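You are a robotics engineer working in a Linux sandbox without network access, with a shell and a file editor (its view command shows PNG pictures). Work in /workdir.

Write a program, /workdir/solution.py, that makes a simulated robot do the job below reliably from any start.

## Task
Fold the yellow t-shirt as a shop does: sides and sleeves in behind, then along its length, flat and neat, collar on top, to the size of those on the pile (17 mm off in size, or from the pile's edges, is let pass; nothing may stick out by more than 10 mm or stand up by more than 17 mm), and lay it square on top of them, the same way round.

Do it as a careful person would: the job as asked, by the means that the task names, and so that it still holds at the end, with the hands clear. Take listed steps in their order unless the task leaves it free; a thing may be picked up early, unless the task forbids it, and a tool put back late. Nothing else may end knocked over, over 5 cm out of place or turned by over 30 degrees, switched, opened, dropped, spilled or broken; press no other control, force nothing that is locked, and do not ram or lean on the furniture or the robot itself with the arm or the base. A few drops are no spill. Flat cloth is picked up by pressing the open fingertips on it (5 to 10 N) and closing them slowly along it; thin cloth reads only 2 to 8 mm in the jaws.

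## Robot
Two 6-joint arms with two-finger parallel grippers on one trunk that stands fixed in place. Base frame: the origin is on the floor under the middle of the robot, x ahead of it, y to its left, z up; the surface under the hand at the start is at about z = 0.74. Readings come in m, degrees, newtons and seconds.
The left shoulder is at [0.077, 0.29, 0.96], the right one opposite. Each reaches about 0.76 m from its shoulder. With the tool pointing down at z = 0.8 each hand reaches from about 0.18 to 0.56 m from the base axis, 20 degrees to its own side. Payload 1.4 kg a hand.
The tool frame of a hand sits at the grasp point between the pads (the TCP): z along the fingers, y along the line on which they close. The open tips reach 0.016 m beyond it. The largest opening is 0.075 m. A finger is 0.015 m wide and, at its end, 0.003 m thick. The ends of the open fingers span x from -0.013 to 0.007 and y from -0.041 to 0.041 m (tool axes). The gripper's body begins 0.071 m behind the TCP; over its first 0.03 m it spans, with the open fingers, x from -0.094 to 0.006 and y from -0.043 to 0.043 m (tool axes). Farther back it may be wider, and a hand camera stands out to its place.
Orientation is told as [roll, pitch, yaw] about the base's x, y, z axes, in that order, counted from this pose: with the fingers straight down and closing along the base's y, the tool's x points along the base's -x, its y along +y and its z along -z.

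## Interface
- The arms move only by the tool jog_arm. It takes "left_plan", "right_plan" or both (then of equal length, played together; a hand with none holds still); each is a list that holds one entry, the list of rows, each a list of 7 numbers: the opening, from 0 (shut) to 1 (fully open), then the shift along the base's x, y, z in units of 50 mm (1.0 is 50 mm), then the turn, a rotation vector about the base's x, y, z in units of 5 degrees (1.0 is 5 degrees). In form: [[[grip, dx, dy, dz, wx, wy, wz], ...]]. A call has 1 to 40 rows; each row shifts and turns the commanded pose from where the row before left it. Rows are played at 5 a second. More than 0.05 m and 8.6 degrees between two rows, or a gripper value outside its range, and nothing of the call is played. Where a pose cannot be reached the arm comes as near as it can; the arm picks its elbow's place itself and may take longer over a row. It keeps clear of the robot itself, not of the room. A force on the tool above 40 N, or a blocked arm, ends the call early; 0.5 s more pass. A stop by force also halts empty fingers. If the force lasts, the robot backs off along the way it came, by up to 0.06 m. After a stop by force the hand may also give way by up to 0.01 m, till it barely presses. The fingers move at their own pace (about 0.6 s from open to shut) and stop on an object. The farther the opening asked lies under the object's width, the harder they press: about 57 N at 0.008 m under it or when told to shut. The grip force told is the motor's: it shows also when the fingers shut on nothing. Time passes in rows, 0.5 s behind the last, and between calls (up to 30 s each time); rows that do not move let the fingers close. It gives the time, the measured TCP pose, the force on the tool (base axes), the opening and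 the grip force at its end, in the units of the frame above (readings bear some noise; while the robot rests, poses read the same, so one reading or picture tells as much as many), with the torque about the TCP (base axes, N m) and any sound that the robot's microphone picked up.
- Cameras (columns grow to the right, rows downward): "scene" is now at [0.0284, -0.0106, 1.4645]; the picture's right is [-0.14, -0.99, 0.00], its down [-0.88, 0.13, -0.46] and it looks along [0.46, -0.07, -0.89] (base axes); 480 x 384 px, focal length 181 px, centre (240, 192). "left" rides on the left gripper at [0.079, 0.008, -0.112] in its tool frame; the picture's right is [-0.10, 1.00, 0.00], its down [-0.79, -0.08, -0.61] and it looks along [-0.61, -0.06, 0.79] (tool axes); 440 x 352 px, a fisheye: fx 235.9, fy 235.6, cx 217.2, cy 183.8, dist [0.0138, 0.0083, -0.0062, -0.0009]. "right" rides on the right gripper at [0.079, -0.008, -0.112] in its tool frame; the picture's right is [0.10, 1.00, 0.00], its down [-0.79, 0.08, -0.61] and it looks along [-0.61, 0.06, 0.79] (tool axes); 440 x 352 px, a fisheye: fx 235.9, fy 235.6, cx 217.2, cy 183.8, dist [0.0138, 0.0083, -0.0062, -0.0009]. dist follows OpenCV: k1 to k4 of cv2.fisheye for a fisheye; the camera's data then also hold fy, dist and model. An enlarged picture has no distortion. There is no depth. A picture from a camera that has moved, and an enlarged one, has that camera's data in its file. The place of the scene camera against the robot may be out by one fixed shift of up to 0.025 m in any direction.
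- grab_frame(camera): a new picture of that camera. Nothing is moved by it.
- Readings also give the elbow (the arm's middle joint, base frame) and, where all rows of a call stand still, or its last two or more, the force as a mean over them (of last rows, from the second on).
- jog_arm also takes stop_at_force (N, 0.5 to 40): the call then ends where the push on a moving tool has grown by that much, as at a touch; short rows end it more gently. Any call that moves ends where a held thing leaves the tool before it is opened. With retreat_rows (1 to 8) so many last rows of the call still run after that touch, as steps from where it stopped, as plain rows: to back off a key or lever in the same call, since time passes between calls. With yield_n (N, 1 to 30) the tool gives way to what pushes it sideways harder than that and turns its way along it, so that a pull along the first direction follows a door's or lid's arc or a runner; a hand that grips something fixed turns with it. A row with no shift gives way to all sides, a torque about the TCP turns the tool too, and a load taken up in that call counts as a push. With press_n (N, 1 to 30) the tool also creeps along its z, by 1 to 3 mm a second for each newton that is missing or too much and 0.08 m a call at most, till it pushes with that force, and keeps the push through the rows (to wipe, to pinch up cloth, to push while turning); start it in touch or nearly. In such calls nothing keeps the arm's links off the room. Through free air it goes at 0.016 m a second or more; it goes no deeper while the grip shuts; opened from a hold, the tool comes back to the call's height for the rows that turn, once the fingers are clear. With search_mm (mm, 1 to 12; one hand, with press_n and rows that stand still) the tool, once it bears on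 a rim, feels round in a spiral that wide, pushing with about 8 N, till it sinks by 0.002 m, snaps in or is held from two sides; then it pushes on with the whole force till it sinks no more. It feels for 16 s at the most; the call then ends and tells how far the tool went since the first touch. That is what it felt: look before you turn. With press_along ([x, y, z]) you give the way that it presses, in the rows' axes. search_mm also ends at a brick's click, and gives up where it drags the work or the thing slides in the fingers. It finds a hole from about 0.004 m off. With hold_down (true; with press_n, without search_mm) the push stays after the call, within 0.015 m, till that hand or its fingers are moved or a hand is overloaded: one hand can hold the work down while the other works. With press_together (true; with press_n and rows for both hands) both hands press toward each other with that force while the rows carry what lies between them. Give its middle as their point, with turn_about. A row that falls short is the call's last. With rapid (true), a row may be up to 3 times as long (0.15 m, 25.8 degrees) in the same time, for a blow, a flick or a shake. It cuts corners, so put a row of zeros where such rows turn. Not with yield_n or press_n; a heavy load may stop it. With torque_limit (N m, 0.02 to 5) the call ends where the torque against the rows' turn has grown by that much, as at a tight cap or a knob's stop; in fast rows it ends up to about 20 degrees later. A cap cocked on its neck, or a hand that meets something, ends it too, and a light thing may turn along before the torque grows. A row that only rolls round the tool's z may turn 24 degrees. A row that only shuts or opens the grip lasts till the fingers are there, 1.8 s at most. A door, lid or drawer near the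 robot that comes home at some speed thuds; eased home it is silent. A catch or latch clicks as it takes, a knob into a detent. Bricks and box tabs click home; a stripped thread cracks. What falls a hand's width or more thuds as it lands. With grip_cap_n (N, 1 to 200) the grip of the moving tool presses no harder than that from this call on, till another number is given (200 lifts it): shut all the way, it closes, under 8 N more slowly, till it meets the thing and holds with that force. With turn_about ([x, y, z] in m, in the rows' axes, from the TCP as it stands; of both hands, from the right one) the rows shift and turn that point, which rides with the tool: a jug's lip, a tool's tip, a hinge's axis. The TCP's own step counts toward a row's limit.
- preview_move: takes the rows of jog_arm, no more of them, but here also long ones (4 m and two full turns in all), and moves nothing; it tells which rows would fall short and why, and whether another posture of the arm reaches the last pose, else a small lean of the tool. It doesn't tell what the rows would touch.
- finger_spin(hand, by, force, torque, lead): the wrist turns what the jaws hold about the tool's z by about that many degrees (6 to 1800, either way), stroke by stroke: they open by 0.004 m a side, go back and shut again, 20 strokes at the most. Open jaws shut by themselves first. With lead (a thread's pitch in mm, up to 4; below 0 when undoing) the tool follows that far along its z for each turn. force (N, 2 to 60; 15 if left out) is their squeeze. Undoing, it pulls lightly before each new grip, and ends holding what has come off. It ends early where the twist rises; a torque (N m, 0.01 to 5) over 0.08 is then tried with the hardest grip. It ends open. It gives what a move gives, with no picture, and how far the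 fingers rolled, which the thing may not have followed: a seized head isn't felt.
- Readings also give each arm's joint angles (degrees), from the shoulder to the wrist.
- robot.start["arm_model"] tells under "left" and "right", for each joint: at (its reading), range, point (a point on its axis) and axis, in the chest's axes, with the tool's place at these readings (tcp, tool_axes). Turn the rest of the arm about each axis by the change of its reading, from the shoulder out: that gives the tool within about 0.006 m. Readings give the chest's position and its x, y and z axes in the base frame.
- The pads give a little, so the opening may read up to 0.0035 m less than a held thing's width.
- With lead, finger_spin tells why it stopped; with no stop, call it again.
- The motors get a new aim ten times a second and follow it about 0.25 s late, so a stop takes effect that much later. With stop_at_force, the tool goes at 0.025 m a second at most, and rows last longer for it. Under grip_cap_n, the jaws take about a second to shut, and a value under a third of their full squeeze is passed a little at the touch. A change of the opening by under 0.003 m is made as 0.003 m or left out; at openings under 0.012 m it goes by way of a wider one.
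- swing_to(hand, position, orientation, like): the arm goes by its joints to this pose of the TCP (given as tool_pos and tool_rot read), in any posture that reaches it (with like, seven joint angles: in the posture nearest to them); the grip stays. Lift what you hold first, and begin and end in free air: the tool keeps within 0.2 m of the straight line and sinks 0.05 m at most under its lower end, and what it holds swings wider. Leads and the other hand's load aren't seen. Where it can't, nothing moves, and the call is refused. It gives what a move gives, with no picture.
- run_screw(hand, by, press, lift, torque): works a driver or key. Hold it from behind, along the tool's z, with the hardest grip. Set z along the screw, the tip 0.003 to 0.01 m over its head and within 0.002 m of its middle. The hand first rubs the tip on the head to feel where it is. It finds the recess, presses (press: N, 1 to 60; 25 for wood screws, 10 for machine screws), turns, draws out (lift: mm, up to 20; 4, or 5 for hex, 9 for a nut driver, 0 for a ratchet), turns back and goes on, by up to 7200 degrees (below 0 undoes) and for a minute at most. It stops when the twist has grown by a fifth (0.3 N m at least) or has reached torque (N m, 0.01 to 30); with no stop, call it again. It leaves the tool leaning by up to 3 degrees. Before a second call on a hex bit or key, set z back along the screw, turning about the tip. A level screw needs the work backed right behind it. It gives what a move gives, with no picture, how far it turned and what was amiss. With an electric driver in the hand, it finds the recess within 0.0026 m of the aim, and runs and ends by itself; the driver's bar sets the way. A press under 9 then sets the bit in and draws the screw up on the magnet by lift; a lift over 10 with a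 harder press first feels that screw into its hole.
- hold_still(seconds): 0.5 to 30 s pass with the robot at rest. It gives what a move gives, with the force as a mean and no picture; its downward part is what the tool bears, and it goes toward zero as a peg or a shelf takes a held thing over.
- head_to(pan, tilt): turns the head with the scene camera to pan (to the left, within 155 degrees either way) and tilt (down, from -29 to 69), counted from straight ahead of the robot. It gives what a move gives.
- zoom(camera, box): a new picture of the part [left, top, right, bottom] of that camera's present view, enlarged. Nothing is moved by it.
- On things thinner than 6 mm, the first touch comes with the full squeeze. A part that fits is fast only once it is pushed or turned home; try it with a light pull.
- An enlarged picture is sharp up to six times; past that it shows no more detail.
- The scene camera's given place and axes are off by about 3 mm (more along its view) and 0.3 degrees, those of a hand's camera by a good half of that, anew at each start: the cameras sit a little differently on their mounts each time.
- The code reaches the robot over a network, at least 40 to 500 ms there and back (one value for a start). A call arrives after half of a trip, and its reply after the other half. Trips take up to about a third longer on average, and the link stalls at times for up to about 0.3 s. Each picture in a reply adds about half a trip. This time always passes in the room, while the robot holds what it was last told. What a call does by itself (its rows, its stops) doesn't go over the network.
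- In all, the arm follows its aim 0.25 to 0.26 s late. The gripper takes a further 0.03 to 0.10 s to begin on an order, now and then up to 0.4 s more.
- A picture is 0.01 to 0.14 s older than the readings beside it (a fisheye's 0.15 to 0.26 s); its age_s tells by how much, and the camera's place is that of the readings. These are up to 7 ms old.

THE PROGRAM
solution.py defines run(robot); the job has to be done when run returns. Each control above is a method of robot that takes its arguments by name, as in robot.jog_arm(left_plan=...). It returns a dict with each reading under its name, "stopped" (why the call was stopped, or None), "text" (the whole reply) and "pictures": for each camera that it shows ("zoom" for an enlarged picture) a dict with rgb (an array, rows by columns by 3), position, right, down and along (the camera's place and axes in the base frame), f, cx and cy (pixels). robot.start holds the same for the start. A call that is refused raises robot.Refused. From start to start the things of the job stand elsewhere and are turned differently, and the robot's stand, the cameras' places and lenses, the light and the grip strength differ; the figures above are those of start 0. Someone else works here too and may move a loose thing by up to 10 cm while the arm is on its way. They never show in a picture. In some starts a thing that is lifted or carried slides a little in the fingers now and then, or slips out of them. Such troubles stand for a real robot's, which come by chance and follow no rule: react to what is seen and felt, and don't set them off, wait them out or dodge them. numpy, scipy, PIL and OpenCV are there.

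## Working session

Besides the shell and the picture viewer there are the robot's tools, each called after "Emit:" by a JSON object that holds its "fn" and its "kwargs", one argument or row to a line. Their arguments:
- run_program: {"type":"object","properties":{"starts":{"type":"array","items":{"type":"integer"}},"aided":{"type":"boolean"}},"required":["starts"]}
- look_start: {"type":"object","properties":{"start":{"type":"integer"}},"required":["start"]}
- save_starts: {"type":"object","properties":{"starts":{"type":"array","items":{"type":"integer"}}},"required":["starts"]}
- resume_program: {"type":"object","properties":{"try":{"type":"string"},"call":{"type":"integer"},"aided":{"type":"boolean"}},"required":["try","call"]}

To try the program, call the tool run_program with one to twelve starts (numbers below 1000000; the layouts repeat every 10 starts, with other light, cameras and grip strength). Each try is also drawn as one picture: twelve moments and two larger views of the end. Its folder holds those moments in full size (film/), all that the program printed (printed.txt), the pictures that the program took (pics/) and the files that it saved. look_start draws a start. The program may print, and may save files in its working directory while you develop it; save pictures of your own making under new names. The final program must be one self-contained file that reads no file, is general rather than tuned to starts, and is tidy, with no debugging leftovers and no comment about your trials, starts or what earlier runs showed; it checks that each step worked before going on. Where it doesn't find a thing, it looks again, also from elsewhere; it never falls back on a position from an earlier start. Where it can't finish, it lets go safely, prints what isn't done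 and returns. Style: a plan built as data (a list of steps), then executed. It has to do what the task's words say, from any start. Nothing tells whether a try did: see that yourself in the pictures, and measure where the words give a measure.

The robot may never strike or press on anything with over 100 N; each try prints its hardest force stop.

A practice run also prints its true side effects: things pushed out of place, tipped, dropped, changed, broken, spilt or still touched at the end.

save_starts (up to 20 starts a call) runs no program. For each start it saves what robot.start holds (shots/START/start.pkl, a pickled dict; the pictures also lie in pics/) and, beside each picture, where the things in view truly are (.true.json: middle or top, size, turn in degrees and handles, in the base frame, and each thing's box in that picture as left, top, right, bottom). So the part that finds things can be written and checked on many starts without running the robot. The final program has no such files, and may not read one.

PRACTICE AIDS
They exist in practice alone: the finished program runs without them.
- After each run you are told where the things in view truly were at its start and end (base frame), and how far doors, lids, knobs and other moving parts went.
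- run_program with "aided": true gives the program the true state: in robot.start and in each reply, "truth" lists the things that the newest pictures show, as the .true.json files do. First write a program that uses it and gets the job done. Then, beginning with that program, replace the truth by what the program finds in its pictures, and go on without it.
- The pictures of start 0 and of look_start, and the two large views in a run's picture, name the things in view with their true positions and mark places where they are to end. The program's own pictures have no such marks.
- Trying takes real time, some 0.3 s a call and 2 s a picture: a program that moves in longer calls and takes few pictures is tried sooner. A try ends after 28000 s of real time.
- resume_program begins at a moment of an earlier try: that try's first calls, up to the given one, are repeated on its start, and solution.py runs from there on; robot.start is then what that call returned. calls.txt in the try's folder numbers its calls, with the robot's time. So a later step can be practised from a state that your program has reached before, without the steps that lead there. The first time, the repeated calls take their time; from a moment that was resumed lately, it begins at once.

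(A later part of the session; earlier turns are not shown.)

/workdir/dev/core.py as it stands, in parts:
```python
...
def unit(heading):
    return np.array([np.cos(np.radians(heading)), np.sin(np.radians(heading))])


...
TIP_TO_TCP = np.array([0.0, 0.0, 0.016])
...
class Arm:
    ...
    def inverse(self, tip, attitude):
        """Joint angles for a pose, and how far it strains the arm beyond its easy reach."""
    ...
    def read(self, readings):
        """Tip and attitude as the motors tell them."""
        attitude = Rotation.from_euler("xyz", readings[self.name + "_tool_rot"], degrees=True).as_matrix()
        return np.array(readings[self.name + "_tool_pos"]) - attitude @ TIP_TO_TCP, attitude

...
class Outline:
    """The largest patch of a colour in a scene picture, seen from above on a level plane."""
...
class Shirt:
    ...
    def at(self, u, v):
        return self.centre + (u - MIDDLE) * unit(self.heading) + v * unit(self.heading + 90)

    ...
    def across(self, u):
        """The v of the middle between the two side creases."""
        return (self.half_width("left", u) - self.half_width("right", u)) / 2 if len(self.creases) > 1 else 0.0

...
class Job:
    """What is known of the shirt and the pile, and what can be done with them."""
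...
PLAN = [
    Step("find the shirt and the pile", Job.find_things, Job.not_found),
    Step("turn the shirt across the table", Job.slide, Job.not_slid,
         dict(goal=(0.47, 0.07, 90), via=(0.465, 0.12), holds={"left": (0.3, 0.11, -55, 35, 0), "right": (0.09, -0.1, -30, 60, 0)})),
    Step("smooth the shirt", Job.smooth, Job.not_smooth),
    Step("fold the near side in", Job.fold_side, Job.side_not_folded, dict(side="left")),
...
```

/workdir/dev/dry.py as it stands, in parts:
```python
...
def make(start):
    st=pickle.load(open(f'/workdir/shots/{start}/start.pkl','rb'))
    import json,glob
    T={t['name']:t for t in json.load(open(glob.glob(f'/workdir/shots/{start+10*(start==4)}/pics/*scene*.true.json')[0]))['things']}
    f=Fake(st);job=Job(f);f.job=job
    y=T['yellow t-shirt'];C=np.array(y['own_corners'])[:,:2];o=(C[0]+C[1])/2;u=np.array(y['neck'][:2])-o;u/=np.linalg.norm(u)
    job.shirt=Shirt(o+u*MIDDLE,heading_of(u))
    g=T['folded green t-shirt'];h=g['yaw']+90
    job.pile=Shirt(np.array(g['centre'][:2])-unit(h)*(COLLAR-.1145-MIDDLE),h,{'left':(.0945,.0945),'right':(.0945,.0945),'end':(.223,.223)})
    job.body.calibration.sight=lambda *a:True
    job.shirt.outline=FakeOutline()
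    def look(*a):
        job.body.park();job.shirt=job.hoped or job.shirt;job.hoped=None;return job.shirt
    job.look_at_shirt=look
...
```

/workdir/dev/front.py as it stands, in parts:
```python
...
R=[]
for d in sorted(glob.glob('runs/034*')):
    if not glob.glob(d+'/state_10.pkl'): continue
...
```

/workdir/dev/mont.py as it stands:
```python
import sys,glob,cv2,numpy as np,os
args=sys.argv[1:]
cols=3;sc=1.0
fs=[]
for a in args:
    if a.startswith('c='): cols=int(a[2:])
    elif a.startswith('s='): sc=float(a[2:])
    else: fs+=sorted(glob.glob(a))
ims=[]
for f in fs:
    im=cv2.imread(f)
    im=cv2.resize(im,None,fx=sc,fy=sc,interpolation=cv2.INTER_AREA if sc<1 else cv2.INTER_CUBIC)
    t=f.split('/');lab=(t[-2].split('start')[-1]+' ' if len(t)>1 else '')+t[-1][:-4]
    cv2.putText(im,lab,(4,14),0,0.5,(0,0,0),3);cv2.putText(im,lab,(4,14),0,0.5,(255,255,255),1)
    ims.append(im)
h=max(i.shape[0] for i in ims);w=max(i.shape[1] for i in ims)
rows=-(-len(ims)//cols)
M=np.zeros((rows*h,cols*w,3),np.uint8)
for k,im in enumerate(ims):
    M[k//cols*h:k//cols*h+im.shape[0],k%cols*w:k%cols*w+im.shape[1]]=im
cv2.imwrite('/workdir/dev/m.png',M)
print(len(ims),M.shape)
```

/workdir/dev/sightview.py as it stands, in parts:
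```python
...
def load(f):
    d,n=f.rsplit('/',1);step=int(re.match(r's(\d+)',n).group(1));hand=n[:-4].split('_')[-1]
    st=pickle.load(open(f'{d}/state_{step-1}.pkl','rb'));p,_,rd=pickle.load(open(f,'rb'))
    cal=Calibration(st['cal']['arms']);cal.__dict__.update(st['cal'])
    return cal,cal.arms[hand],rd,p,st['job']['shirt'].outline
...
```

```bash
cd /workdir; cat > dev/replay1.py <<'E'
import pickle,glob,numpy as np,sys
sys.path.insert(0,'/workdir/dev')
from core import *
np.set_printoptions(precision=1,suppress=True,linewidth=200)
d=sys.argv[1]
st=pickle.load(open(d+'/state_0.pkl','rb'))
L=pickle.load(open(glob.glob(d+'/s1_010_left.pkl')[0],'rb'));R=pickle.load(open(d+'/s1_011_right.pkl','rb'))
class F:
    class Refused(Exception): pass
    start=L[2];n=0
    def jog_arm(s,**k):
        s.n+=1;a=job.body.arms['right']
        if 'right_plan' in k:
            for i,r in enumerate(k['right_plan'][0]):
                r=np.array(r);s.tcp=s.tcp+r[1:4]*.05;s.R=Rotation.from_rotvec(r[4:]*5,degrees=True).as_matrix()@s.R
                q,_=a.inverse(s.tcp-s.R@TIP_TO_TCP,s.R)
                if s.n>1: print(s.n,i+1,s.tcp*1e3,np.degrees(q),'step',np.round(np.linalg.norm(r[1:4])*50),np.round(np.linalg.norm(r[4:])*5,1))
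        return {**L[2],'text':'','stopped':None}
    def grab_frame(s,camera): return {'pictures':{'left':L[0],'right':R[0]}}
f=F();job=Job(f);job.__dict__.update(st['job']);job.body.__dict__.update(st['body']);job.body.calibration.__dict__.update(st['cal'])
f.tcp,f.R=job.body.arms['right'].told
job.look_at_shirt=job.body.park
PLAN[1].action(job,**PLAN[1].settings)
E
python dev/replay1.py runs/035_start1062; python dev/replay1.py runs/035_start1061 | tail -32
```

```text
2 1 [379.   20.1 772.8] [ 39.2  56.1 -19.9 -34.4   1.8 -69.4] step 38.0 2.5
2 2 [378.7  19.8 761.3] [ 39.2  56.9 -18.8 -36.6   1.8 -69.4] step 11.0 0.2
2 3 [376.7  18.  753. ] [ 39.2  57.6 -18.  -37.7   1.8 -69.4] step 9.0 0.4
2 4 [374.6  13.2 744.3] [ 39.2  58.5 -17.5 -38.    1.  -69.4] step 10.0 1.3
2 5 [379.5   6.1 755.9] [ 38.2  56.1 -15.9 -38.9   1.  -64.2] step 14.0 4.6
2 6 [382.3  -3.6 756.6] [ 37.3  55.7 -15.3 -39.3   1.1 -58.9] step 10.0 4.3
2 7 [386.9 -12.4 756.4] [ 36.3  55.9 -15.7 -39.2   1.1 -53.6] step 10.0 4.3
2 8 [392.9 -20.1 753. ] [ 35.3  57.5 -17.8 -38.    1.1 -48.3] step 10.0 4.3
2 9 [397.1 -29.1 749. ] [ 34.4  59.1 -19.9 -36.6   1.2 -43.1] step 11.0 4.4
2 10 [405.7 -34.2 748.9] [ 33.5  60.6 -22.9 -35.2   1.2 -38. ] step 10.0 4.3
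2 11 [415.5 -37.7 748.6] [ 32.8  62.7 -27.  -33.2   1.3 -33. ] step 10.0 4.3
2 12 [426.3 -39.6 748.2] [ 32.3  65.5 -32.4 -30.5   1.3 -28.2] step 11.0 4.3
2 13 [443.5 -50.1 747.7] [ 30.5  68.8 -39.  -27.3   1.4 -22.1] step 20.0 4.3
2 14 [461.3 -58.8 747.1] [ 29.   73.6 -48.6 -22.5   1.5 -16.3] step 20.0 4.3
2 15 [479.4 -65.7 746.4] [ 27.7  83.  -67.4 -13.    1.6 -10.7] step 19.0 4.3
2 16 [497.2 -71.1 745.6] [ 26.6  87.3 -76.2  -9.5   1.7  -5.4] step 19.0 4.4
2 17 [519.1 -72.4 747.7] [ 25.8  86.7 -76.2 -13.5   1.8  -0.2] step 22.0 6.4
2 18 [536.  -74.5 748.7] [ 25.2  86.4 -76.2 -16.6   1.8   4.7] step 17.0 5.5
2 19 [551.7 -75.3 747.4] [ 24.8  86.5 -76.2 -19.8   1.7   9.3] step 16.0 5.4
2 20 [566.  -74.9 743.5] [ 24.6  87.  -76.2 -23.1   1.5  13.7] step 15.0 5.2
2 21 [579.1 -72.9 738.3] [ 24.6  87.6 -76.2 -26.5   1.2  18. ] step 14.0 5.1
2 22 [592.2 -68.  736.4] [ 24.9  88.1 -76.2 -29.9   0.8  22.1] step 14.0 5.4
2 23 [603.9 -60.5 734.3] [ 25.5  88.6 -76.2 -33.4   0.6  26. ] step 14.0 5.4
2 24 [595.3 -67.6 740.2] [ 25.5  87.8 -76.2 -29.7   0.5  30.3] step 13.0 5.2
2 25 [590.  -72.1 745.9] [ 25.6  87.  -76.2 -27.1   0.5  34.5] step 9.0 4.7
2 26 [590.  -72.1 745.9] [ 25.6  87.  -76.2 -27.1   0.5  34.5] step 0.0 0.0
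2 27 [600.2 -68.3 761.1] [ 25.6  85.6 -76.2 -28.3   0.2  34.6] step 19.0 2.7
2 28 [601.7 -67.5 787.3] [ 25.6  82.8 -76.2 -26.6   0.2  34.6] step 26.0 1.1
2 29 [600.7 -67.8 827. ] [ 25.6  78.5 -76.2 -23.6   0.2  34.6] step 40.0 1.3
3 1 [599.9 -68.1 855.3] [ 25.6  75.5 -76.2 -22.    0.1  34.6] step 28.0 1.4
3 2 [599.  -68.4 883.5] [ 25.7  72.5 -76.2 -20.7   0.1  34.6] step 28.0 1.7
3 3 [598.4 -68.6 903.2] [ 25.7  70.4 -76.2 -19.9   0.1  34.7] step 20.0 1.4
3 4 [586.1 -85.2 904.9] [ 24.5  69.7 -76.2 -15.6   0.4  33. ] step 21.0 4.6
3 5 [ 573.9 -101.8  906.6] [ 23.3  69.1 -76.2 -11.3   0.8  31.4] step 21.0 4.6
3 6 [ 548.7 -131.9  910. ] [ 20.9  68.3 -76.2  -3.2   1.4  29.4] step 39.0 8.5
3 7 [ 536.4 -147.5  911.7] [ 19.6  68.1 -76.2   0.7   1.6  28.6] step 20.0 4.3
3 8 [ 524.2 -163.1  913.4] [ 18.3  68.  -76.2   4.5   1.7  27.8] step 20.0 4.3
3 9 [ 499.8 -194.7  911.4] [ 15.3  59.2 -58.5  -0.4   1.9  26.5] step 40.0 5.9
3 10 [ 473.4 -226.9  913.8] [ 11.9  45.5 -33.9 -11.4   1.9  25.6] step 42.0 4.3
3 11 [ 447.2 -259.1  916.2] [  8.   36.8 -19.7 -16.8   1.9  25.2] step 42.0 4.3
3 12 [ 421.2 -291.4  918.6] [  3.5  29.8  -9.3 -20.3   1.9  25.8] step 42.0 3.9
3 13 [ 395.5 -323.8  921.1] [ -1.6  23.9  -1.1 -22.5   1.9  27.1] step 41.0 3.8
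3 14 [ 369.7 -355.8  923.5] [ -7.4  18.9   5.2 -23.9   1.9  28.6] step 41.0 4.3
3 15 [ 344.1 -387.8  926. ] [-13.9  14.9   9.9 -24.6   1.9  30.8] step 41.0 4.3
3 16 [ 317.9 -419.6  928.7] [-21.1  11.9  13.  -24.6   1.9  33.7] step 41.0 4.3
3 17 [ 290.5 -450.4  931.8] [-28.8  10.   14.7 -23.7   1.9  37.1] step 41.0 4.3
3 18 [ 266.  -482.8  936.1] [-36.8   9.3  14.4 -22.9   1.9  40.8] step 41.0 4.3
3 19 [ 243.  -517.1  934.3] [-44.8  11.6  12.2 -22.    2.   44.6] step 41.0 4.4
2 18 [531.5 -55.1 747.9] [ 27.1  86.4 -76.2 -19.    2.3   4.6] step 17.0 5.5
2 19 [546.8 -55.8 747.2] [ 26.7  86.5 -76.2 -22.    2.2   9.2] step 15.0 5.3
2 20 [560.6 -55.3 743.9] [ 26.5  87.  -76.2 -25.2   2.   13.7] step 14.0 5.2
2 21 [573.5 -53.5 739.7] [ 26.5  87.6 -76.2 -28.5   1.7  18. ] step 14.0 5.1
2 22 [586.3 -48.8 738.5] [ 26.8  88.  -76.2 -31.8   1.3  22.1] step 14.0 5.3
2 23 [597.7 -41.9 737. ] [ 27.2  88.4 -76.2 -35.2   0.9  26.1] step 13.0 5.3
2 24 [589.1 -48.8 742.3] [ 27.3  87.6 -76.2 -31.5   0.9  30.3] step 12.0 5.1
2 25 [583.7 -53.1 747.6] [ 27.4  86.9 -76.2 -28.8   0.9  34.5] step 9.0 4.7
2 26 [583.7 -53.1 747.6] [ 27.4  86.9 -76.2 -28.8   0.9  34.5] step 0.0 0.0
2 27 [594.5 -48.6 763.6] [ 27.4  85.4 -76.2 -30.2   0.6  34.6] step 20.0 2.9
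2 28 [596.  -47.8 790.3] [ 27.4  82.6 -76.2 -28.4   0.6  34.6] step 27.0 1.1
2 29 [594.8 -48.2 830.3] [ 27.5  78.3 -76.2 -25.4   0.6  34.6] step 40.0 1.3
3 1 [593.9 -48.6 858.8] [ 27.5  75.2 -76.2 -23.7   0.5  34.7] step 29.0 1.4
3 2 [592.9 -48.9 887.3] [ 27.5  72.2 -76.2 -22.4   0.4  34.7] step 28.0 1.7
3 3 [592.2 -49.2 907.3] [ 27.6  70.1 -76.2 -21.6   0.4  34.7] step 20.0 1.4
3 4 [580.1 -65.8 908.3] [ 26.4  69.3 -76.2 -17.2   0.7  33. ] step 21.0 4.6
3 5 [568.1 -82.5 909.3] [ 25.2  68.7 -76.2 -12.9   1.2  31.4] step 21.0 4.6
3 6 [555.7 -97.8 910.2] [ 24.1  68.3 -76.2  -8.8   1.5  30.3] step 20.0 4.3
3 7 [ 543.3 -113.   911.2] [ 22.9  68.  -76.2  -4.8   1.9  29.3] step 20.0 4.3
3 8 [ 531.1 -128.8  912.1] [ 21.7  67.8 -76.2  -0.8   2.1  28.4] step 20.0 4.4
3 9 [ 519.  -144.6  913.1] [ 20.3  67.7 -76.2   3.1   2.3  27.6] step 20.0 4.4
3 10 [ 494.6 -176.9  910.4] [ 17.4  53.3 -47.6  -8.    2.4  26.2] step 41.0 5.4
3 11 [ 468.6 -209.7  912.8] [ 14.1  41.9 -27.9 -16.3   2.4  25.3] step 42.0 4.3
3 12 [ 442.6 -242.6  915.2] [ 10.2  33.6 -14.7 -21.1   2.4  24.8] step 42.0 4.3
3 13 [ 416.9 -275.8  917.6] [  5.8  26.6  -4.6 -24.2   2.4  25.3] step 42.0 3.9
3 14 [ 391.4 -309.3  920. ] [  0.6  20.6   3.4 -26.2   2.4  26.8] step 42.0 3.7
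3 15 [ 365.6 -342.5  922.5] [ -5.3  15.4   9.7 -27.3   2.4  28.4] step 42.0 4.3
3 16 [ 339.9 -375.9  925.1] [-12.1  11.1  14.4 -27.8   2.4  30.9] step 42.0 4.3
3 17 [ 312.9 -409.1  927.8] [-19.6   7.9  17.7 -27.5   2.4  34.1] step 43.0 4.3
3 18 [ 284.6 -441.3  930.8] [-27.8   5.8  19.4 -26.4   2.3  38. ] step 43.0 4.3
3 19 [ 259.3 -474.9  934.4] [-36.3   5.   19.4 -25.7   2.3  42.3] step 42.0 4.3
3 20 [ 236.1 -511.2  933.6] [-44.9   7.3  17.  -24.9   2.3  46.6] step 43.0 4.3
```

```bash
cd /workdir; python - <<'E'
import re,glob,numpy as np
np.set_printoptions(precision=1,suppress=True,linewidth=200)
for run in '034','035':
  for hand in 'lr':
    print(run,hand,'z err at hovers by step')
    for d in sorted(glob.glob(f'runs/{run}*')):
        o=''
        for l in open(d+'/log.txt'):
            if l.startswith('##'): o+=' |'+l.split()[1]+':'
            m=re.search(r'hover .* %s p=.*err=\[([^\]]*)\]'%hand,l)
            if m: o+=' %.0f'%float(m.group(1).split()[2])
        print('  ',d[-4:],o[:170])
E
```

```text
034 l z err at hovers by step
   1040  |0: |1: 2 |2: |3: -3 |4: -1 |5: -1 |6: -2 |7: 1 -2 |8: -0 |9: |10: 0 |11:
   1041  |0: |1: 7 |2: |3: -0 |4: -0 |5: -1 |6: -2 |7: 0 |8: -1 |9: |10: 4 |11:
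   1042  |0: |1: 4 |2: 7 |3: 0 |4: -2 |5: -1 |6: -1 |7: -0 -3 |8: 1 |9: |10: 4 |11:
   1043  |0: |1: 2 |2: |3: -4 |4: -1 |5: 2 |6: 1 |7: -1 |8: 0 |9:
   1044  |0: |1: 2 |2: |3: -2 |4: -2 |5: -1 |6: -3 |7: -3 |8: -0 |9: |10: -2 |11:
   1045  |0: |1: 2 |2: 4 0 3 -1 |3: -1 |4: 0 |5: -3 |6: -0 |7: -1 |8: -1 |9: |10: -1 |11:
   1046  |0: |1: 3 |2: |3: -2 |4: -0 |5: -2 |6: -4 |7: -3 |8: 1 |9:
   1047  |0: |1: 5 |2: |3: -2 |4: 0 |5: -3 |6: -1 |7: -0 |8: 2 |9:
   1048  |0: |1: 5 |2: 5 |3: -4 |4: -1 |5: -3 |6: -2 |7: -1
   1049  |0: |1: 5 |2: |3: -1 |4: -1 |5: 1 |6: -2 |7: -4 |8: -1 |9: |10: -1 |11:
   1050  |0: |1: 4 |2: |3: -3 |4: -2 |5: -2 |6: 2 |7: -4 |8: -3 |9: |10: 0 |11:
   1051  |0: |1: 6 |2: |3: -2 |4: -2 |5: 0 |6: -3 |7: -1 |8: 1 |9: |10: -1 |11:
034 r z err at hovers by step
   1040  |0: |1: 2 |2: |3: -9 |4: -10 |5: -9 |6: -9 |7: -8 -3 |8: 0 |9: -1 -1 |10: 3 |11: -1 -2
   1041  |0: |1: 2 |2: |3: -1 |4: -3 |5: -0 |6: 1 |7: -2 |8: -2 |9: -2 -3 |10: 5 |11: -0 -1
   1042  |0: |1: 2 |2: -10 |3: -12 |4: -8 |5: -6 |6: -6 |7: -6 -4 |8: 2 |9: 2 -2 |10: -2 |11: 3 0
   1043  |0: |1: -0 |2: |3: -10 |4: -7 |5: -10 |6: -10 |7: -11 |8: -4 |9: -2 -2 -2 -6
   1044  |0: |1: -0 |2: |3: -2 |4: -1 |5: 0 |6: -1 |7: -2 |8: -1 |9: -3 -3 |10: -8 |11: -1 -4
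   1045  |0: |1: -1 |2: 7 -3 6 -2 |3: -1 |4: -2 |5: 0 |6: -1 |7: -2 |8: 1 |9: -3 -2 |10: -3 |11: -2 -2
   1046  |0: |1: -2 |2: |3: -10 |4: -1 |5: -4 |6: 0 |7: -3 |8: -3 |9: -1 1 -2 -1
   1047  |0: |1: 0 |2: |3: -9 |4: -9 |5: -7 |6: -9 |7: -11 |8: -6 |9: -10 -4 -8 -6
   1048  |0: |1: -1 |2: -6 |3: -9 |4: -8 |5: -5 |6: -7 |7: -8
   1049  |0: |1: 0 |2: |3: -2 |4: -2 |5: -3 |6: -0 |7: -1 |8: 1 |9: 0 -0 |10: 9 |11: 0 -1
   1050  |0: |1: -1 |2: |3: -9 |4: -10 |5: -11 |6: -6 |7: -7 |8: -7 |9: -7 -9 |10: -6 |11: -7 -10 -1
   1051  |0: |1: -1 |2: |3: -3 |4: -2 |5: 0 |6: -2 |7: -0 |8: 2 |9: -1 -0 |10: -5 |11: 1 0
035 l z err at hovers by step
   1060  |0: |1: 2 |2: |3: -2 |4: -2 |5: -4 |6: 2 2 |7: -0 |8: 4 |9: |10: |11: 2 |12:
   1061  |0: |1: 0 |2: 6 2 -2 1 -2 1 -1
   1062  |0: |1: 4 -11 |2: -3 -2 10 -6 -2 -8 6
   1063  |0: |1: -1 1 |2: 4 -2 |3: -2 |4: -5 |5: 6 |6: -3 |7: -1 |8: 1 |9: |10: |11: 2 |12:
   1064  |0: |1: -0 |2: |3: -4 |4: 0 |5: 1 |6: -3 |7: 0 |8: -1 |9: |10: |11: 3 |12:
   1065  |0: |1: 3 |2: 2 |3: -4 |4: -1 |5: -2 |6: -3 |7: -1 |8: 0 |9: |10: |11: -2 |12:
   1066  |0: |1: 1 |2: -2 |3: 0 |4: -0 |5: -3 |6: -1 |7: 1 |8: 1 |9: |10: |11: 12 |12:
   1067  |0: |1: 0 |2: |3: -0 |4: -0 |5: -0 |6: -2 |7: -1 |8: -3 |9: |10: |11: 8 |12:
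   1068  |0: |1: 3 |2: 2 |3: -3 |4: -2 |5: -7 |6: 2 |7: 2 |8: 3 |9: |10: |11: 11 2 |12:
   1069  |0: |1: 4 |2: |3: -4 |4: -2 |5: 1 |6: -1 |7: -1 |8: 2 |9: |10: |11: -2 |12:
   1073  |0: |1: 1 |2: |3: -2 |4: -2 |5: -1 |6: -1 |7: 1 |8: 0 |9: |10: |11: 1 |12:
   1076  |0: |1: 5 |2: |3: -4 |4: -5 |5: 1 |6: 1 |7: 2 |8: 2 |9: |10: |11: 5 |12:
035 r z err at hovers by step
   1060  |0: |1: -1 |2: |3: -2 |4: -3 |5: 2 |6: 0 -0 |7: 1 |8: 1 |9: 0 -1 |10: |11: 2 |12: 4 -2
   1061  |0: |1: -1 |2: -14 9 -3 -2 -2 2 -2
   1062  |0: |1: -0 -16 |2: 3 -1 7 5 0 -7 3
   1063  |0: |1: -2 2 |2: 3 -3 |3: -3 |4: 0 |5: 1 |6: -1 |7: 2 |8: 2 |9: -0 1 |10: |11: 5 |12: -0 -2
   1064  |0: |1: -3 |2: |3: 0 |4: -0 |5: 0 |6: -3 |7: 0 |8: 2 |9: -0 -2 |10: |11: 2 |12: 3 0
   1065  |0: |1: 0 |2: 3 |3: -4 |4: 0 |5: -2 |6: -0 |7: -1 |8: 0 |9: -2 -0 |10: |11: 5 |12: -4 -1
   1066  |0: |1: -2 |2: 1 |3: -1 |4: -3 |5: 2 |6: 3 |7: -1 |8: 5 |9: -4 -2 |10: |11: 1 |12: -3 0
   1067  |0: |1: -1 |2: |3: -2 |4: -0 |5: -1 |6: 2 |7: 1 |8: 1 |9: 0 -1 2 4 |10: |11: -4 |12: -7 2 2 5
   1068  |0: |1: -2 |2: 4 |3: -4 |4: -1 |5: -1 |6: -0 |7: 2 |8: 2 |9: -2 -1 |10: |11: 2 0 |12: 1 0
   1069  |0: |1: -2 |2: |3: -2 |4: -0 |5: 2 |6: 0 |7: 1 |8: -2 |9: 2 -1 |10: |11: -1 |12: -1 -1
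   1073  |0: |1: -1 |2: |3: -2 |4: -5 |5: 2 |6: 1 |7: 1 |8: 4 |9: -2 -2 |10: |11: 3 |12: -0 -0
   1076  |0: |1: 1 |2: |3: -4 |4: 1 |5: 0 |6: 1 |7: 3 |8: 7 |9: -6 -2 |10: |11: 4 |12: -5 -1 -3
```

```bash
cd /workdir; python - <<'E'
import re,glob,pickle,numpy as np,sys
sys.path.insert(0,'dev')
from core import *
np.set_printoptions(precision=1,suppress=True,linewidth=200)
for d in sorted(glob.glob('runs/034*')+glob.glob('runs/035*')):
    t=open(d+'/log.txt').read()
    m=re.search(r'TRUTH 7.*lateral=(\S+) along=(\S+)',t)
    if not m: continue
    S=pickle.load(open(d+'/state_6.pkl','rb'))['job']['shirt']
    sec=t[t.index('## 7'):t.index('TRUTH 7')]
    P=[np.array(x.split(),float) for x in re.findall(r'pinch .* p=\[([^\]]*)\]',sec)][-2:]
    E=[np.array(x.split(),float) for x in re.findall(r'pinch .* err=\[([^\]]*)\]',sec)][-2:]
    G=[np.array(x.split(),float) for x in re.findall(r'fold_lengt .* p=\[([^\]]*)\]',sec)][-2:]
    op=re.findall(r'pinch .* op=(\S+)',sec)[-2:]
    fol=re.findall(r'follow (.*)',sec)
    hem=S.at(S.hem,S.across(0))
    print(d[-13:-10],d[-4:],'hem %.0f'%(S.hem*1e3),'pinch-hem',np.array([(p+e)[0]-hem[0]*1e3 for p,e in zip(P,E)]),'end-hem',np.array([g[0]-hem[0]*1e3 for g in G]),'op',op,'truth',m.groups(),fol[-1] if fol else '')
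E
```

```text
034 1040 hem 7 pinch-hem [-397.2 -393.4] end-hem [-68.3 -60.3] op ['7.0', '3.2'] truth ('-23', '-14') 
034 1041 hem 4 pinch-hem [-401.8 -409.9] end-hem [-53. -40.] op ['2.9', '5.1'] truth ('-9', '-15') 
034 1042 hem 3 pinch-hem [-401.6 -406.3] end-hem [-78.2 -71.2] op ['3.0', '5.3'] truth ('3', '-10') 
034 1043 hem 5 pinch-hem [-400.2 -390.8] end-hem [-79.5 -72.5] op ['3.4', '3.6'] truth ('-20', '-5') 
034 1044 hem 2 pinch-hem [-406.7 -407. ] end-hem [-65.5 -50.5] op ['3.6', '3.0'] truth ('-24', '-21') 
034 1045 hem 4 pinch-hem [-399.1 -400.2] end-hem [-67.6 -62.6] op ['6.5', '3.1'] truth ('-4', '-1') 
034 1046 hem 8 pinch-hem [-397.1 -390.2] end-hem [-62.3 -62.3] op ['6.5', '6.5'] truth ('-6', '-3') 
034 1047 hem 2 pinch-hem [-406.  -405.9] end-hem [-76.2 -61.2] op ['3.3', '2.7'] truth ('-26', '-21') 
034 1049 hem 4 pinch-hem [-396.9 -402.9] end-hem [-81.3 -71.3] op ['4.2', '6.1'] truth ('-5', '-13') 
034 1050 hem 5 pinch-hem [-401.3 -398. ] end-hem [-69.1 -63.1] op ['4.3', '3.0'] truth ('-9', '-22') 
034 1051 hem 2 pinch-hem [-398.3 -409.4] end-hem [-74.7 -61.7] op ['7.2', '4.2'] truth ('25', '-6') 
035 1060 hem 2 pinch-hem [-404.  -407.3] end-hem [-34.8 -43.8] op ['2.9', '3.2'] truth ('16', '11') [-12.3   0.4] -0.2 hands [395.9 -69.4] [394.3  65.6]
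035 1063 hem 5 pinch-hem [-405.7 -403.5] end-hem [-31. -38.] op ['2.7', '3.1'] truth ('17', '8') [-11.3   1.1] 0.1 hands [398.8 -71.1] [397.8  68. ]
035 1064 hem 2 pinch-hem [-406.8 -406.8] end-hem [-29.3 -36.3] op ['2.9', '3.2'] truth ('16', '14') [-10.1  -0.3] 0.8 hands [399.  -78.3] [398.9  62.6]
035 1065 hem 5 pinch-hem [-401.1 -403.1] end-hem [-34.7 -39.7] op ['3.4', '3.4'] truth ('5', '21') [-11.2   0.2] -0.6 hands [395.4 -62.8] [395.8  71.2]
035 1066 hem 4 pinch-hem [-400.4 -399.1] end-hem [-39. -29.] op ['3.1', '3.4'] truth ('-6', '17') [-8.2 -4.6] 2.0 hands [393.1 -81.3] [398.6  52.9]
035 1067 hem 3 pinch-hem [-401.7 -406.5] end-hem [-35.6 -34.6] op ['3.1', '3.0'] truth ('-4', '23') [-10.   -2.5] 0.0 hands [396.9 -62.1] [396.3  67.9]
035 1068 hem 0 pinch-hem [-401.  -408.8] end-hem [-32.4 -37.4] op ['3.1', '3.1'] truth ('-3', '22') [-8.8  1.9] -1.6 hands [395.9 -45.2] [395.8  83. ]
035 1069 hem 6 pinch-hem [-402.4 -403.9] end-hem [-34.9 -26.9] op ['3.2', '2.9'] truth ('2', '7') [-9.5 -2.1] 1.5 hands [398.9 -78.7] [401.9  55. ]
035 1073 hem 2 pinch-hem [-404.1 -406.8] end-hem [-34.8 -36.8] op ['3.0', '3.0'] truth ('21', '3') [-11.   -0.3] 0.4 hands [395.5 -71.2] [397.9  61.6]
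035 1076 hem 4 pinch-hem [-400.8 -401.8] end-hem [-42.1 -35.1] op ['3.4', '3.2'] truth ('1', '18') [-11.   -4.2] 1.1 hands [393.1 -78.5] [395.6  60.9]
```

```bash
cd /workdir; python dev/fitview.py c=4 s=1.3 w=.3 h=.32 m=0 k=1 'runs/035_start106[0459]/state_9.pkl'; cp dev/m.png dev/m1.png; python dev/mont.py c=4 s=0.9 'runs/035_start106[04]/s9_*right.png' 'runs/035_start106[04]/s11_*left.png' 'runs/035_start106[04]/s11_*right.png'; python - <<'E'
import cv2,numpy as np
a=cv2.imread('/workdir/dev/m1.png');b=cv2.imread('/workdir/dev/m.png');w=max(a.shape[1],b.shape[1])
p=lambda x:np.pad(x,((0,0),(0,w-x.shape[1]),(0,0)))
cv2.imwrite('/workdir/dev/m.png',np.vstack([p(a),p(b)]))
E
```

```text
(417, 1560, 3)
8 (634, 1584, 3)
```

View /workdir/dev/m.png

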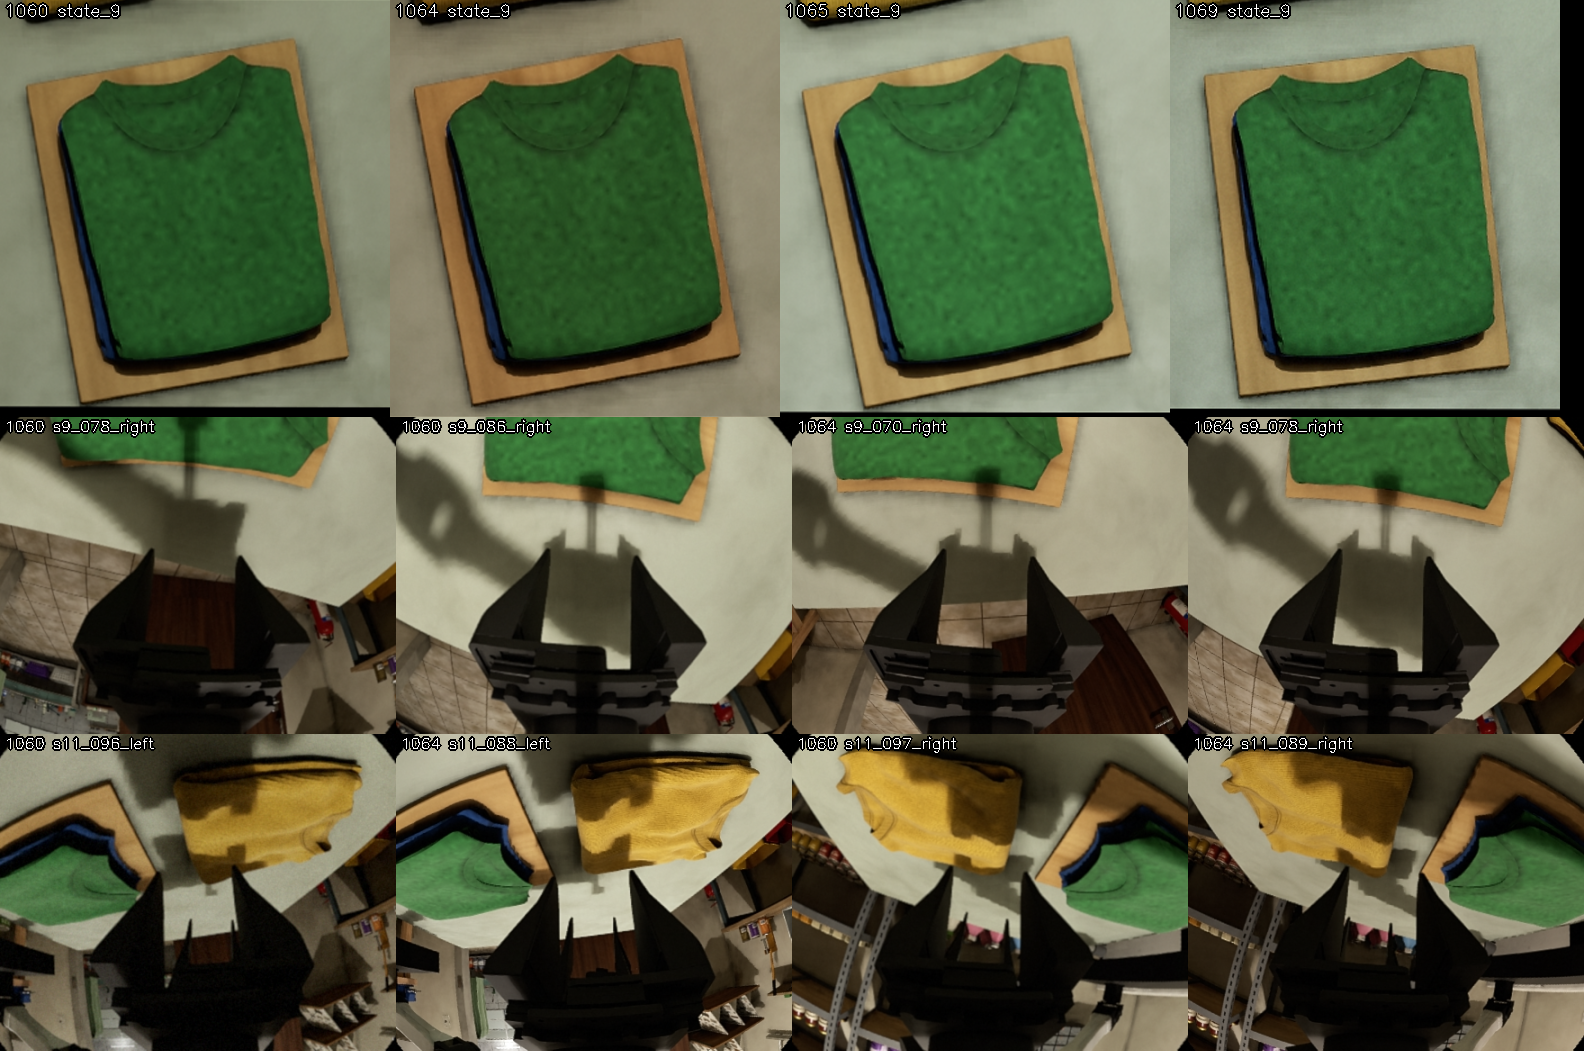

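View /workdir/runs/035_start1064/film.png

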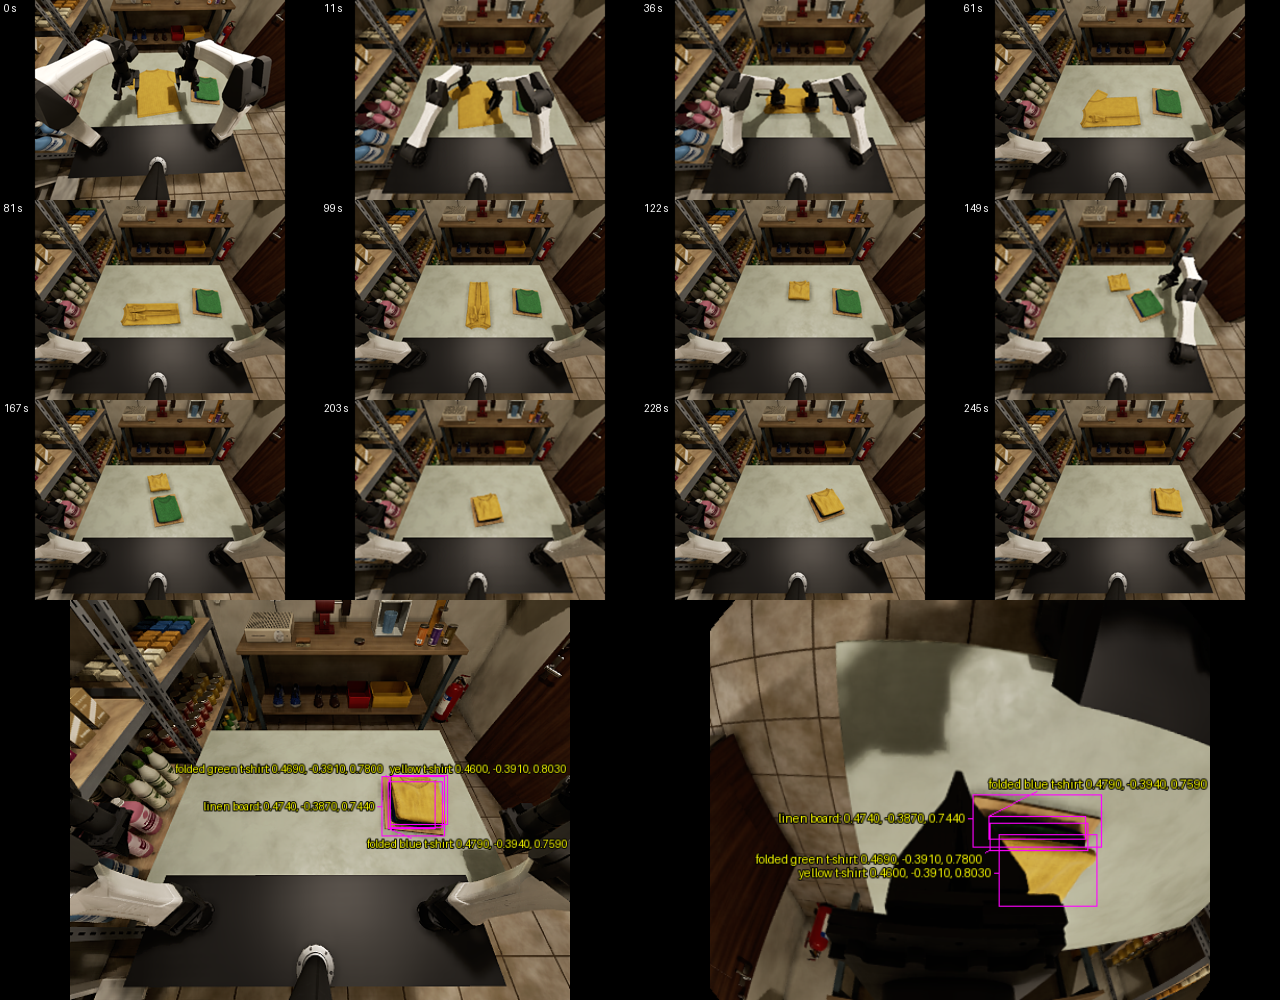

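```bash
cd /workdir; cat > dev/overlap.py <<'E'
import re,glob,pickle,numpy as np,sys
sys.path.insert(0,'/workdir/dev')
from core import *
np.set_printoptions(precision=1,suppress=True,linewidth=200)
R=[]
def Y(f): return [t for t in pickle.load(open(f,'rb'))[1] if 'yellow' in t['name']][0]
num=lambda f:int(f.split('_')[-2])
for d in sorted(sum((glob.glob(a) for a in sys.argv[1:]),[])):
    if not glob.glob(d+'/state_7.pkl'): continue
    S0=pickle.load(open(d+'/state_0.pkl','rb'))['job']['shirt'];t0=Y(sorted(glob.glob(d+'/s0*zoom.pkl'),key=num)[1])
    org=S0.at(.2172,0)-(np.mean(t0['own_corners'][:2],0)[:2]+t0['neck'][:2])/2
    S=pickle.load(open(d+'/state_6.pkl','rb'))['job']['shirt'];Z=sorted(glob.glob(d+'/s7_*zoom.pkl'),key=num)
    a=unit(S.axis-180);c=unit(S.axis-90)
    def edge(f,lev,sg):
        p=pickle.load(open(f,'rb'))[0];O=Outline(p,yellow,(.15,-.25),(.8,.25),lev,.001);al=O.points@a;ac=(O.points-S.middle)@c
        k=(abs(ac)<.06)&(sg*al>(sg*al).max()-.03);return np.median(al[k])
    hem=edge(Z[-2],.745,1);fold=edge(Z[-1],.755,-1);t1,t2=Y(Z[-2]),Y(Z[-1])
    hc=[(np.mean(t['own_corners'][:2],0)[:2]+org)@a-hem for t in(t1,t2)]
    neck=(t2['neck'][:2]+org)@a-hem;neck0=(t1['neck'][:2]+org)@a-hem
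    t=open(d+'/log.txt').read();sec=t[t.index('## 7'):t.index('== state 7')]
    G=np.mean([np.array(x.split(),float)[:2] for x in re.findall(r'fold_lengt .* p=\[([^\]]*)\]',sec)][-2:],0)/1e3@a-hem
    P=np.mean([np.array(x.split(),float)[:2] for x in re.findall(r'pinch .* p=\[([^\]]*)\]',sec)][-2:],0)+np.mean([np.array(x.split(),float)[:2] for x in re.findall(r'pinch .* err=\[([^\]]*)\]',sec)][-2:],0)
    r=np.array([hem-fold,neck,*hc,neck0,G,P/1e3@a-hem])*1e3;R.append(r)
    print(d[-13:-10],d[-4:],'Lbottom %.1f neck-hem %.1f hemcorners %.1f %.1f neck0 %.1f handend %.1f pinch %.1f'%tuple(r),'neck+2L %.1f'%(r[1]+2*r[0]),'neck-hand %.1f'%(r[1]-r[5]))
R=np.array(R);print(R.mean(0),R.std(0),(R[:,1]+2*R[:,0]).std(),(R[:,1]-R[:,5]).std())
E
python dev/overlap.py 'runs/035*'; python dev/overlap.py 'runs/034*'
```

```text
035 1060 Lbottom 205.6 neck-hem 2.7 hemcorners -9.4 -9.4 neck0 -425.4 handend -30.2 pinch -396.7 neck+2L 414.0 neck-hand 32.9
035 1063 Lbottom 201.8 neck-hem 4.6 hemcorners -11.9 -11.9 neck0 -425.4 handend -25.6 pinch -395.6 neck+2L 408.1 neck-hand 30.2
035 1064 Lbottom 194.6 neck-hem 12.4 hemcorners -8.2 -4.7 neck0 -425.7 handend -24.7 pinch -398.8 neck+2L 401.5 neck-hand 37.1
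035 1065 Lbottom 201.4 neck-hem 11.4 hemcorners -9.1 -10.0 neck0 -424.6 handend -29.2 pinch -394.0 neck+2L 414.2 neck-hand 40.6
035 1066 Lbottom 201.1 neck-hem 14.2 hemcorners -10.8 -3.0 neck0 -426.4 handend -28.2 pinch -394.2 neck+2L 416.4 neck-hand 42.4
035 1067 Lbottom 200.3 neck-hem 9.7 hemcorners -10.8 -13.3 neck0 -424.3 handend -26.5 pinch -395.4 neck+2L 410.3 neck-hand 36.2
035 1068 Lbottom 198.2 neck-hem 11.1 hemcorners -9.0 -11.4 neck0 -424.9 handend -25.0 pinch -394.8 neck+2L 407.4 neck-hand 36.1
035 1069 Lbottom 196.8 neck-hem 8.4 hemcorners -9.6 2.0 neck0 -423.9 handend -23.4 pinch -395.8 neck+2L 402.0 neck-hand 31.8
035 1073 Lbottom 203.3 neck-hem 1.0 hemcorners -9.0 -6.0 neck0 -425.0 handend -26.8 pinch -396.5 neck+2L 407.7 neck-hand 27.8
035 1076 Lbottom 201.7 neck-hem 11.9 hemcorners -9.0 -5.5 neck0 -422.3 handend -30.2 pinch -393.0 neck+2L 415.4 neck-hand 42.2
[ 200.5    8.7   -9.7   -7.3 -424.8  -27.  -395.5] [3.  4.3 1.1 4.5 1.1 2.3 1.5] 5.039212476937631 4.789775327437502
034 1040 Lbottom 206.4 neck-hem -13.5 hemcorners -6.2 0.7 neck0 -404.4 handend -49.3 pinch -380.6 neck+2L 399.2 neck-hand 35.7
034 1041 Lbottom 202.1 neck-hem -7.7 hemcorners -8.8 6.7 neck0 -426.8 handend -39.2 pinch -398.6 neck+2L 396.5 neck-hand 31.5
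034 1042 Lbottom 206.7 neck-hem -13.4 hemcorners -7.4 -2.9 neck0 -410.5 handend -55.0 pinch -384.3 neck+2L 399.9 neck-hand 41.6
034 1043 Lbottom 213.0 neck-hem -16.4 hemcorners -9.2 -8.8 neck0 -391.2 handend -56.5 pinch -376.6 neck+2L 409.7 neck-hand 40.1
034 1044 Lbottom 212.4 neck-hem -24.8 hemcorners -7.2 -2.7 neck0 -423.5 handend -44.8 pinch -394.2 neck+2L 400.0 neck-hand 20.0
034 1045 Lbottom 208.6 neck-hem -9.2 hemcorners -12.2 -9.3 neck0 -414.3 handend -50.2 pinch -384.8 neck+2L 408.0 neck-hand 41.0
034 1046 Lbottom 204.8 neck-hem -7.3 hemcorners -9.7 -3.9 neck0 -405.6 handend -49.4 pinch -380.9 neck+2L 402.3 neck-hand 42.1
034 1047 Lbottom 217.9 neck-hem -24.3 hemcorners -9.2 -2.9 neck0 -418.8 handend -51.8 pinch -389.6 neck+2L 411.4 neck-hand 27.5
034 1049 Lbottom 215.1 neck-hem -18.0 hemcorners -8.5 -6.6 neck0 -404.0 handend -56.6 pinch -380.2 neck+2L 412.2 neck-hand 38.6
034 1050 Lbottom 203.1 neck-hem -14.1 hemcorners -8.6 8.2 neck0 -419.1 handend -49.3 pinch -383.1 neck+2L 392.1 neck-hand 35.2
034 1051 Lbottom 211.2 neck-hem -24.8 hemcorners -14.1 -3.9 neck0 -418.9 handend -52.3 pinch -387.9 neck+2L 397.7 neck-hand 27.5
[ 209.2  -15.8   -9.2   -2.3 -412.5  -50.4 -385.5] [ 4.9  6.3  2.2  5.4 10.   4.9  6.2] 6.391840604651264 6.857438113946744
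```

```bash
cd /workdir; python dev/mont.py c=4 s=0.9 'runs/035_start106[0345]/s11z_*left.png' 'runs/035_start106[0345]/s11z_*right.png'; cp dev/m.png dev/m1.png; python dev/fitview.py c=5 s=1.15 w=.27 h=.3 m=0 'runs/035_*/state_7.pkl'; python - <<'E'
import cv2,numpy as np
a=cv2.imread('/workdir/dev/m1.png');b=cv2.imread('/workdir/dev/m.png');w=max(a.shape[1],b.shape[1])
p=lambda x:np.pad(x,((0,0),(0,w-x.shape[1]),(0,0)))
cv2.imwrite('/workdir/dev/m.png',np.vstack([p(a),p(b)]))
E
```

```text
8 (634, 1584, 3)
(692, 1555, 3)
```

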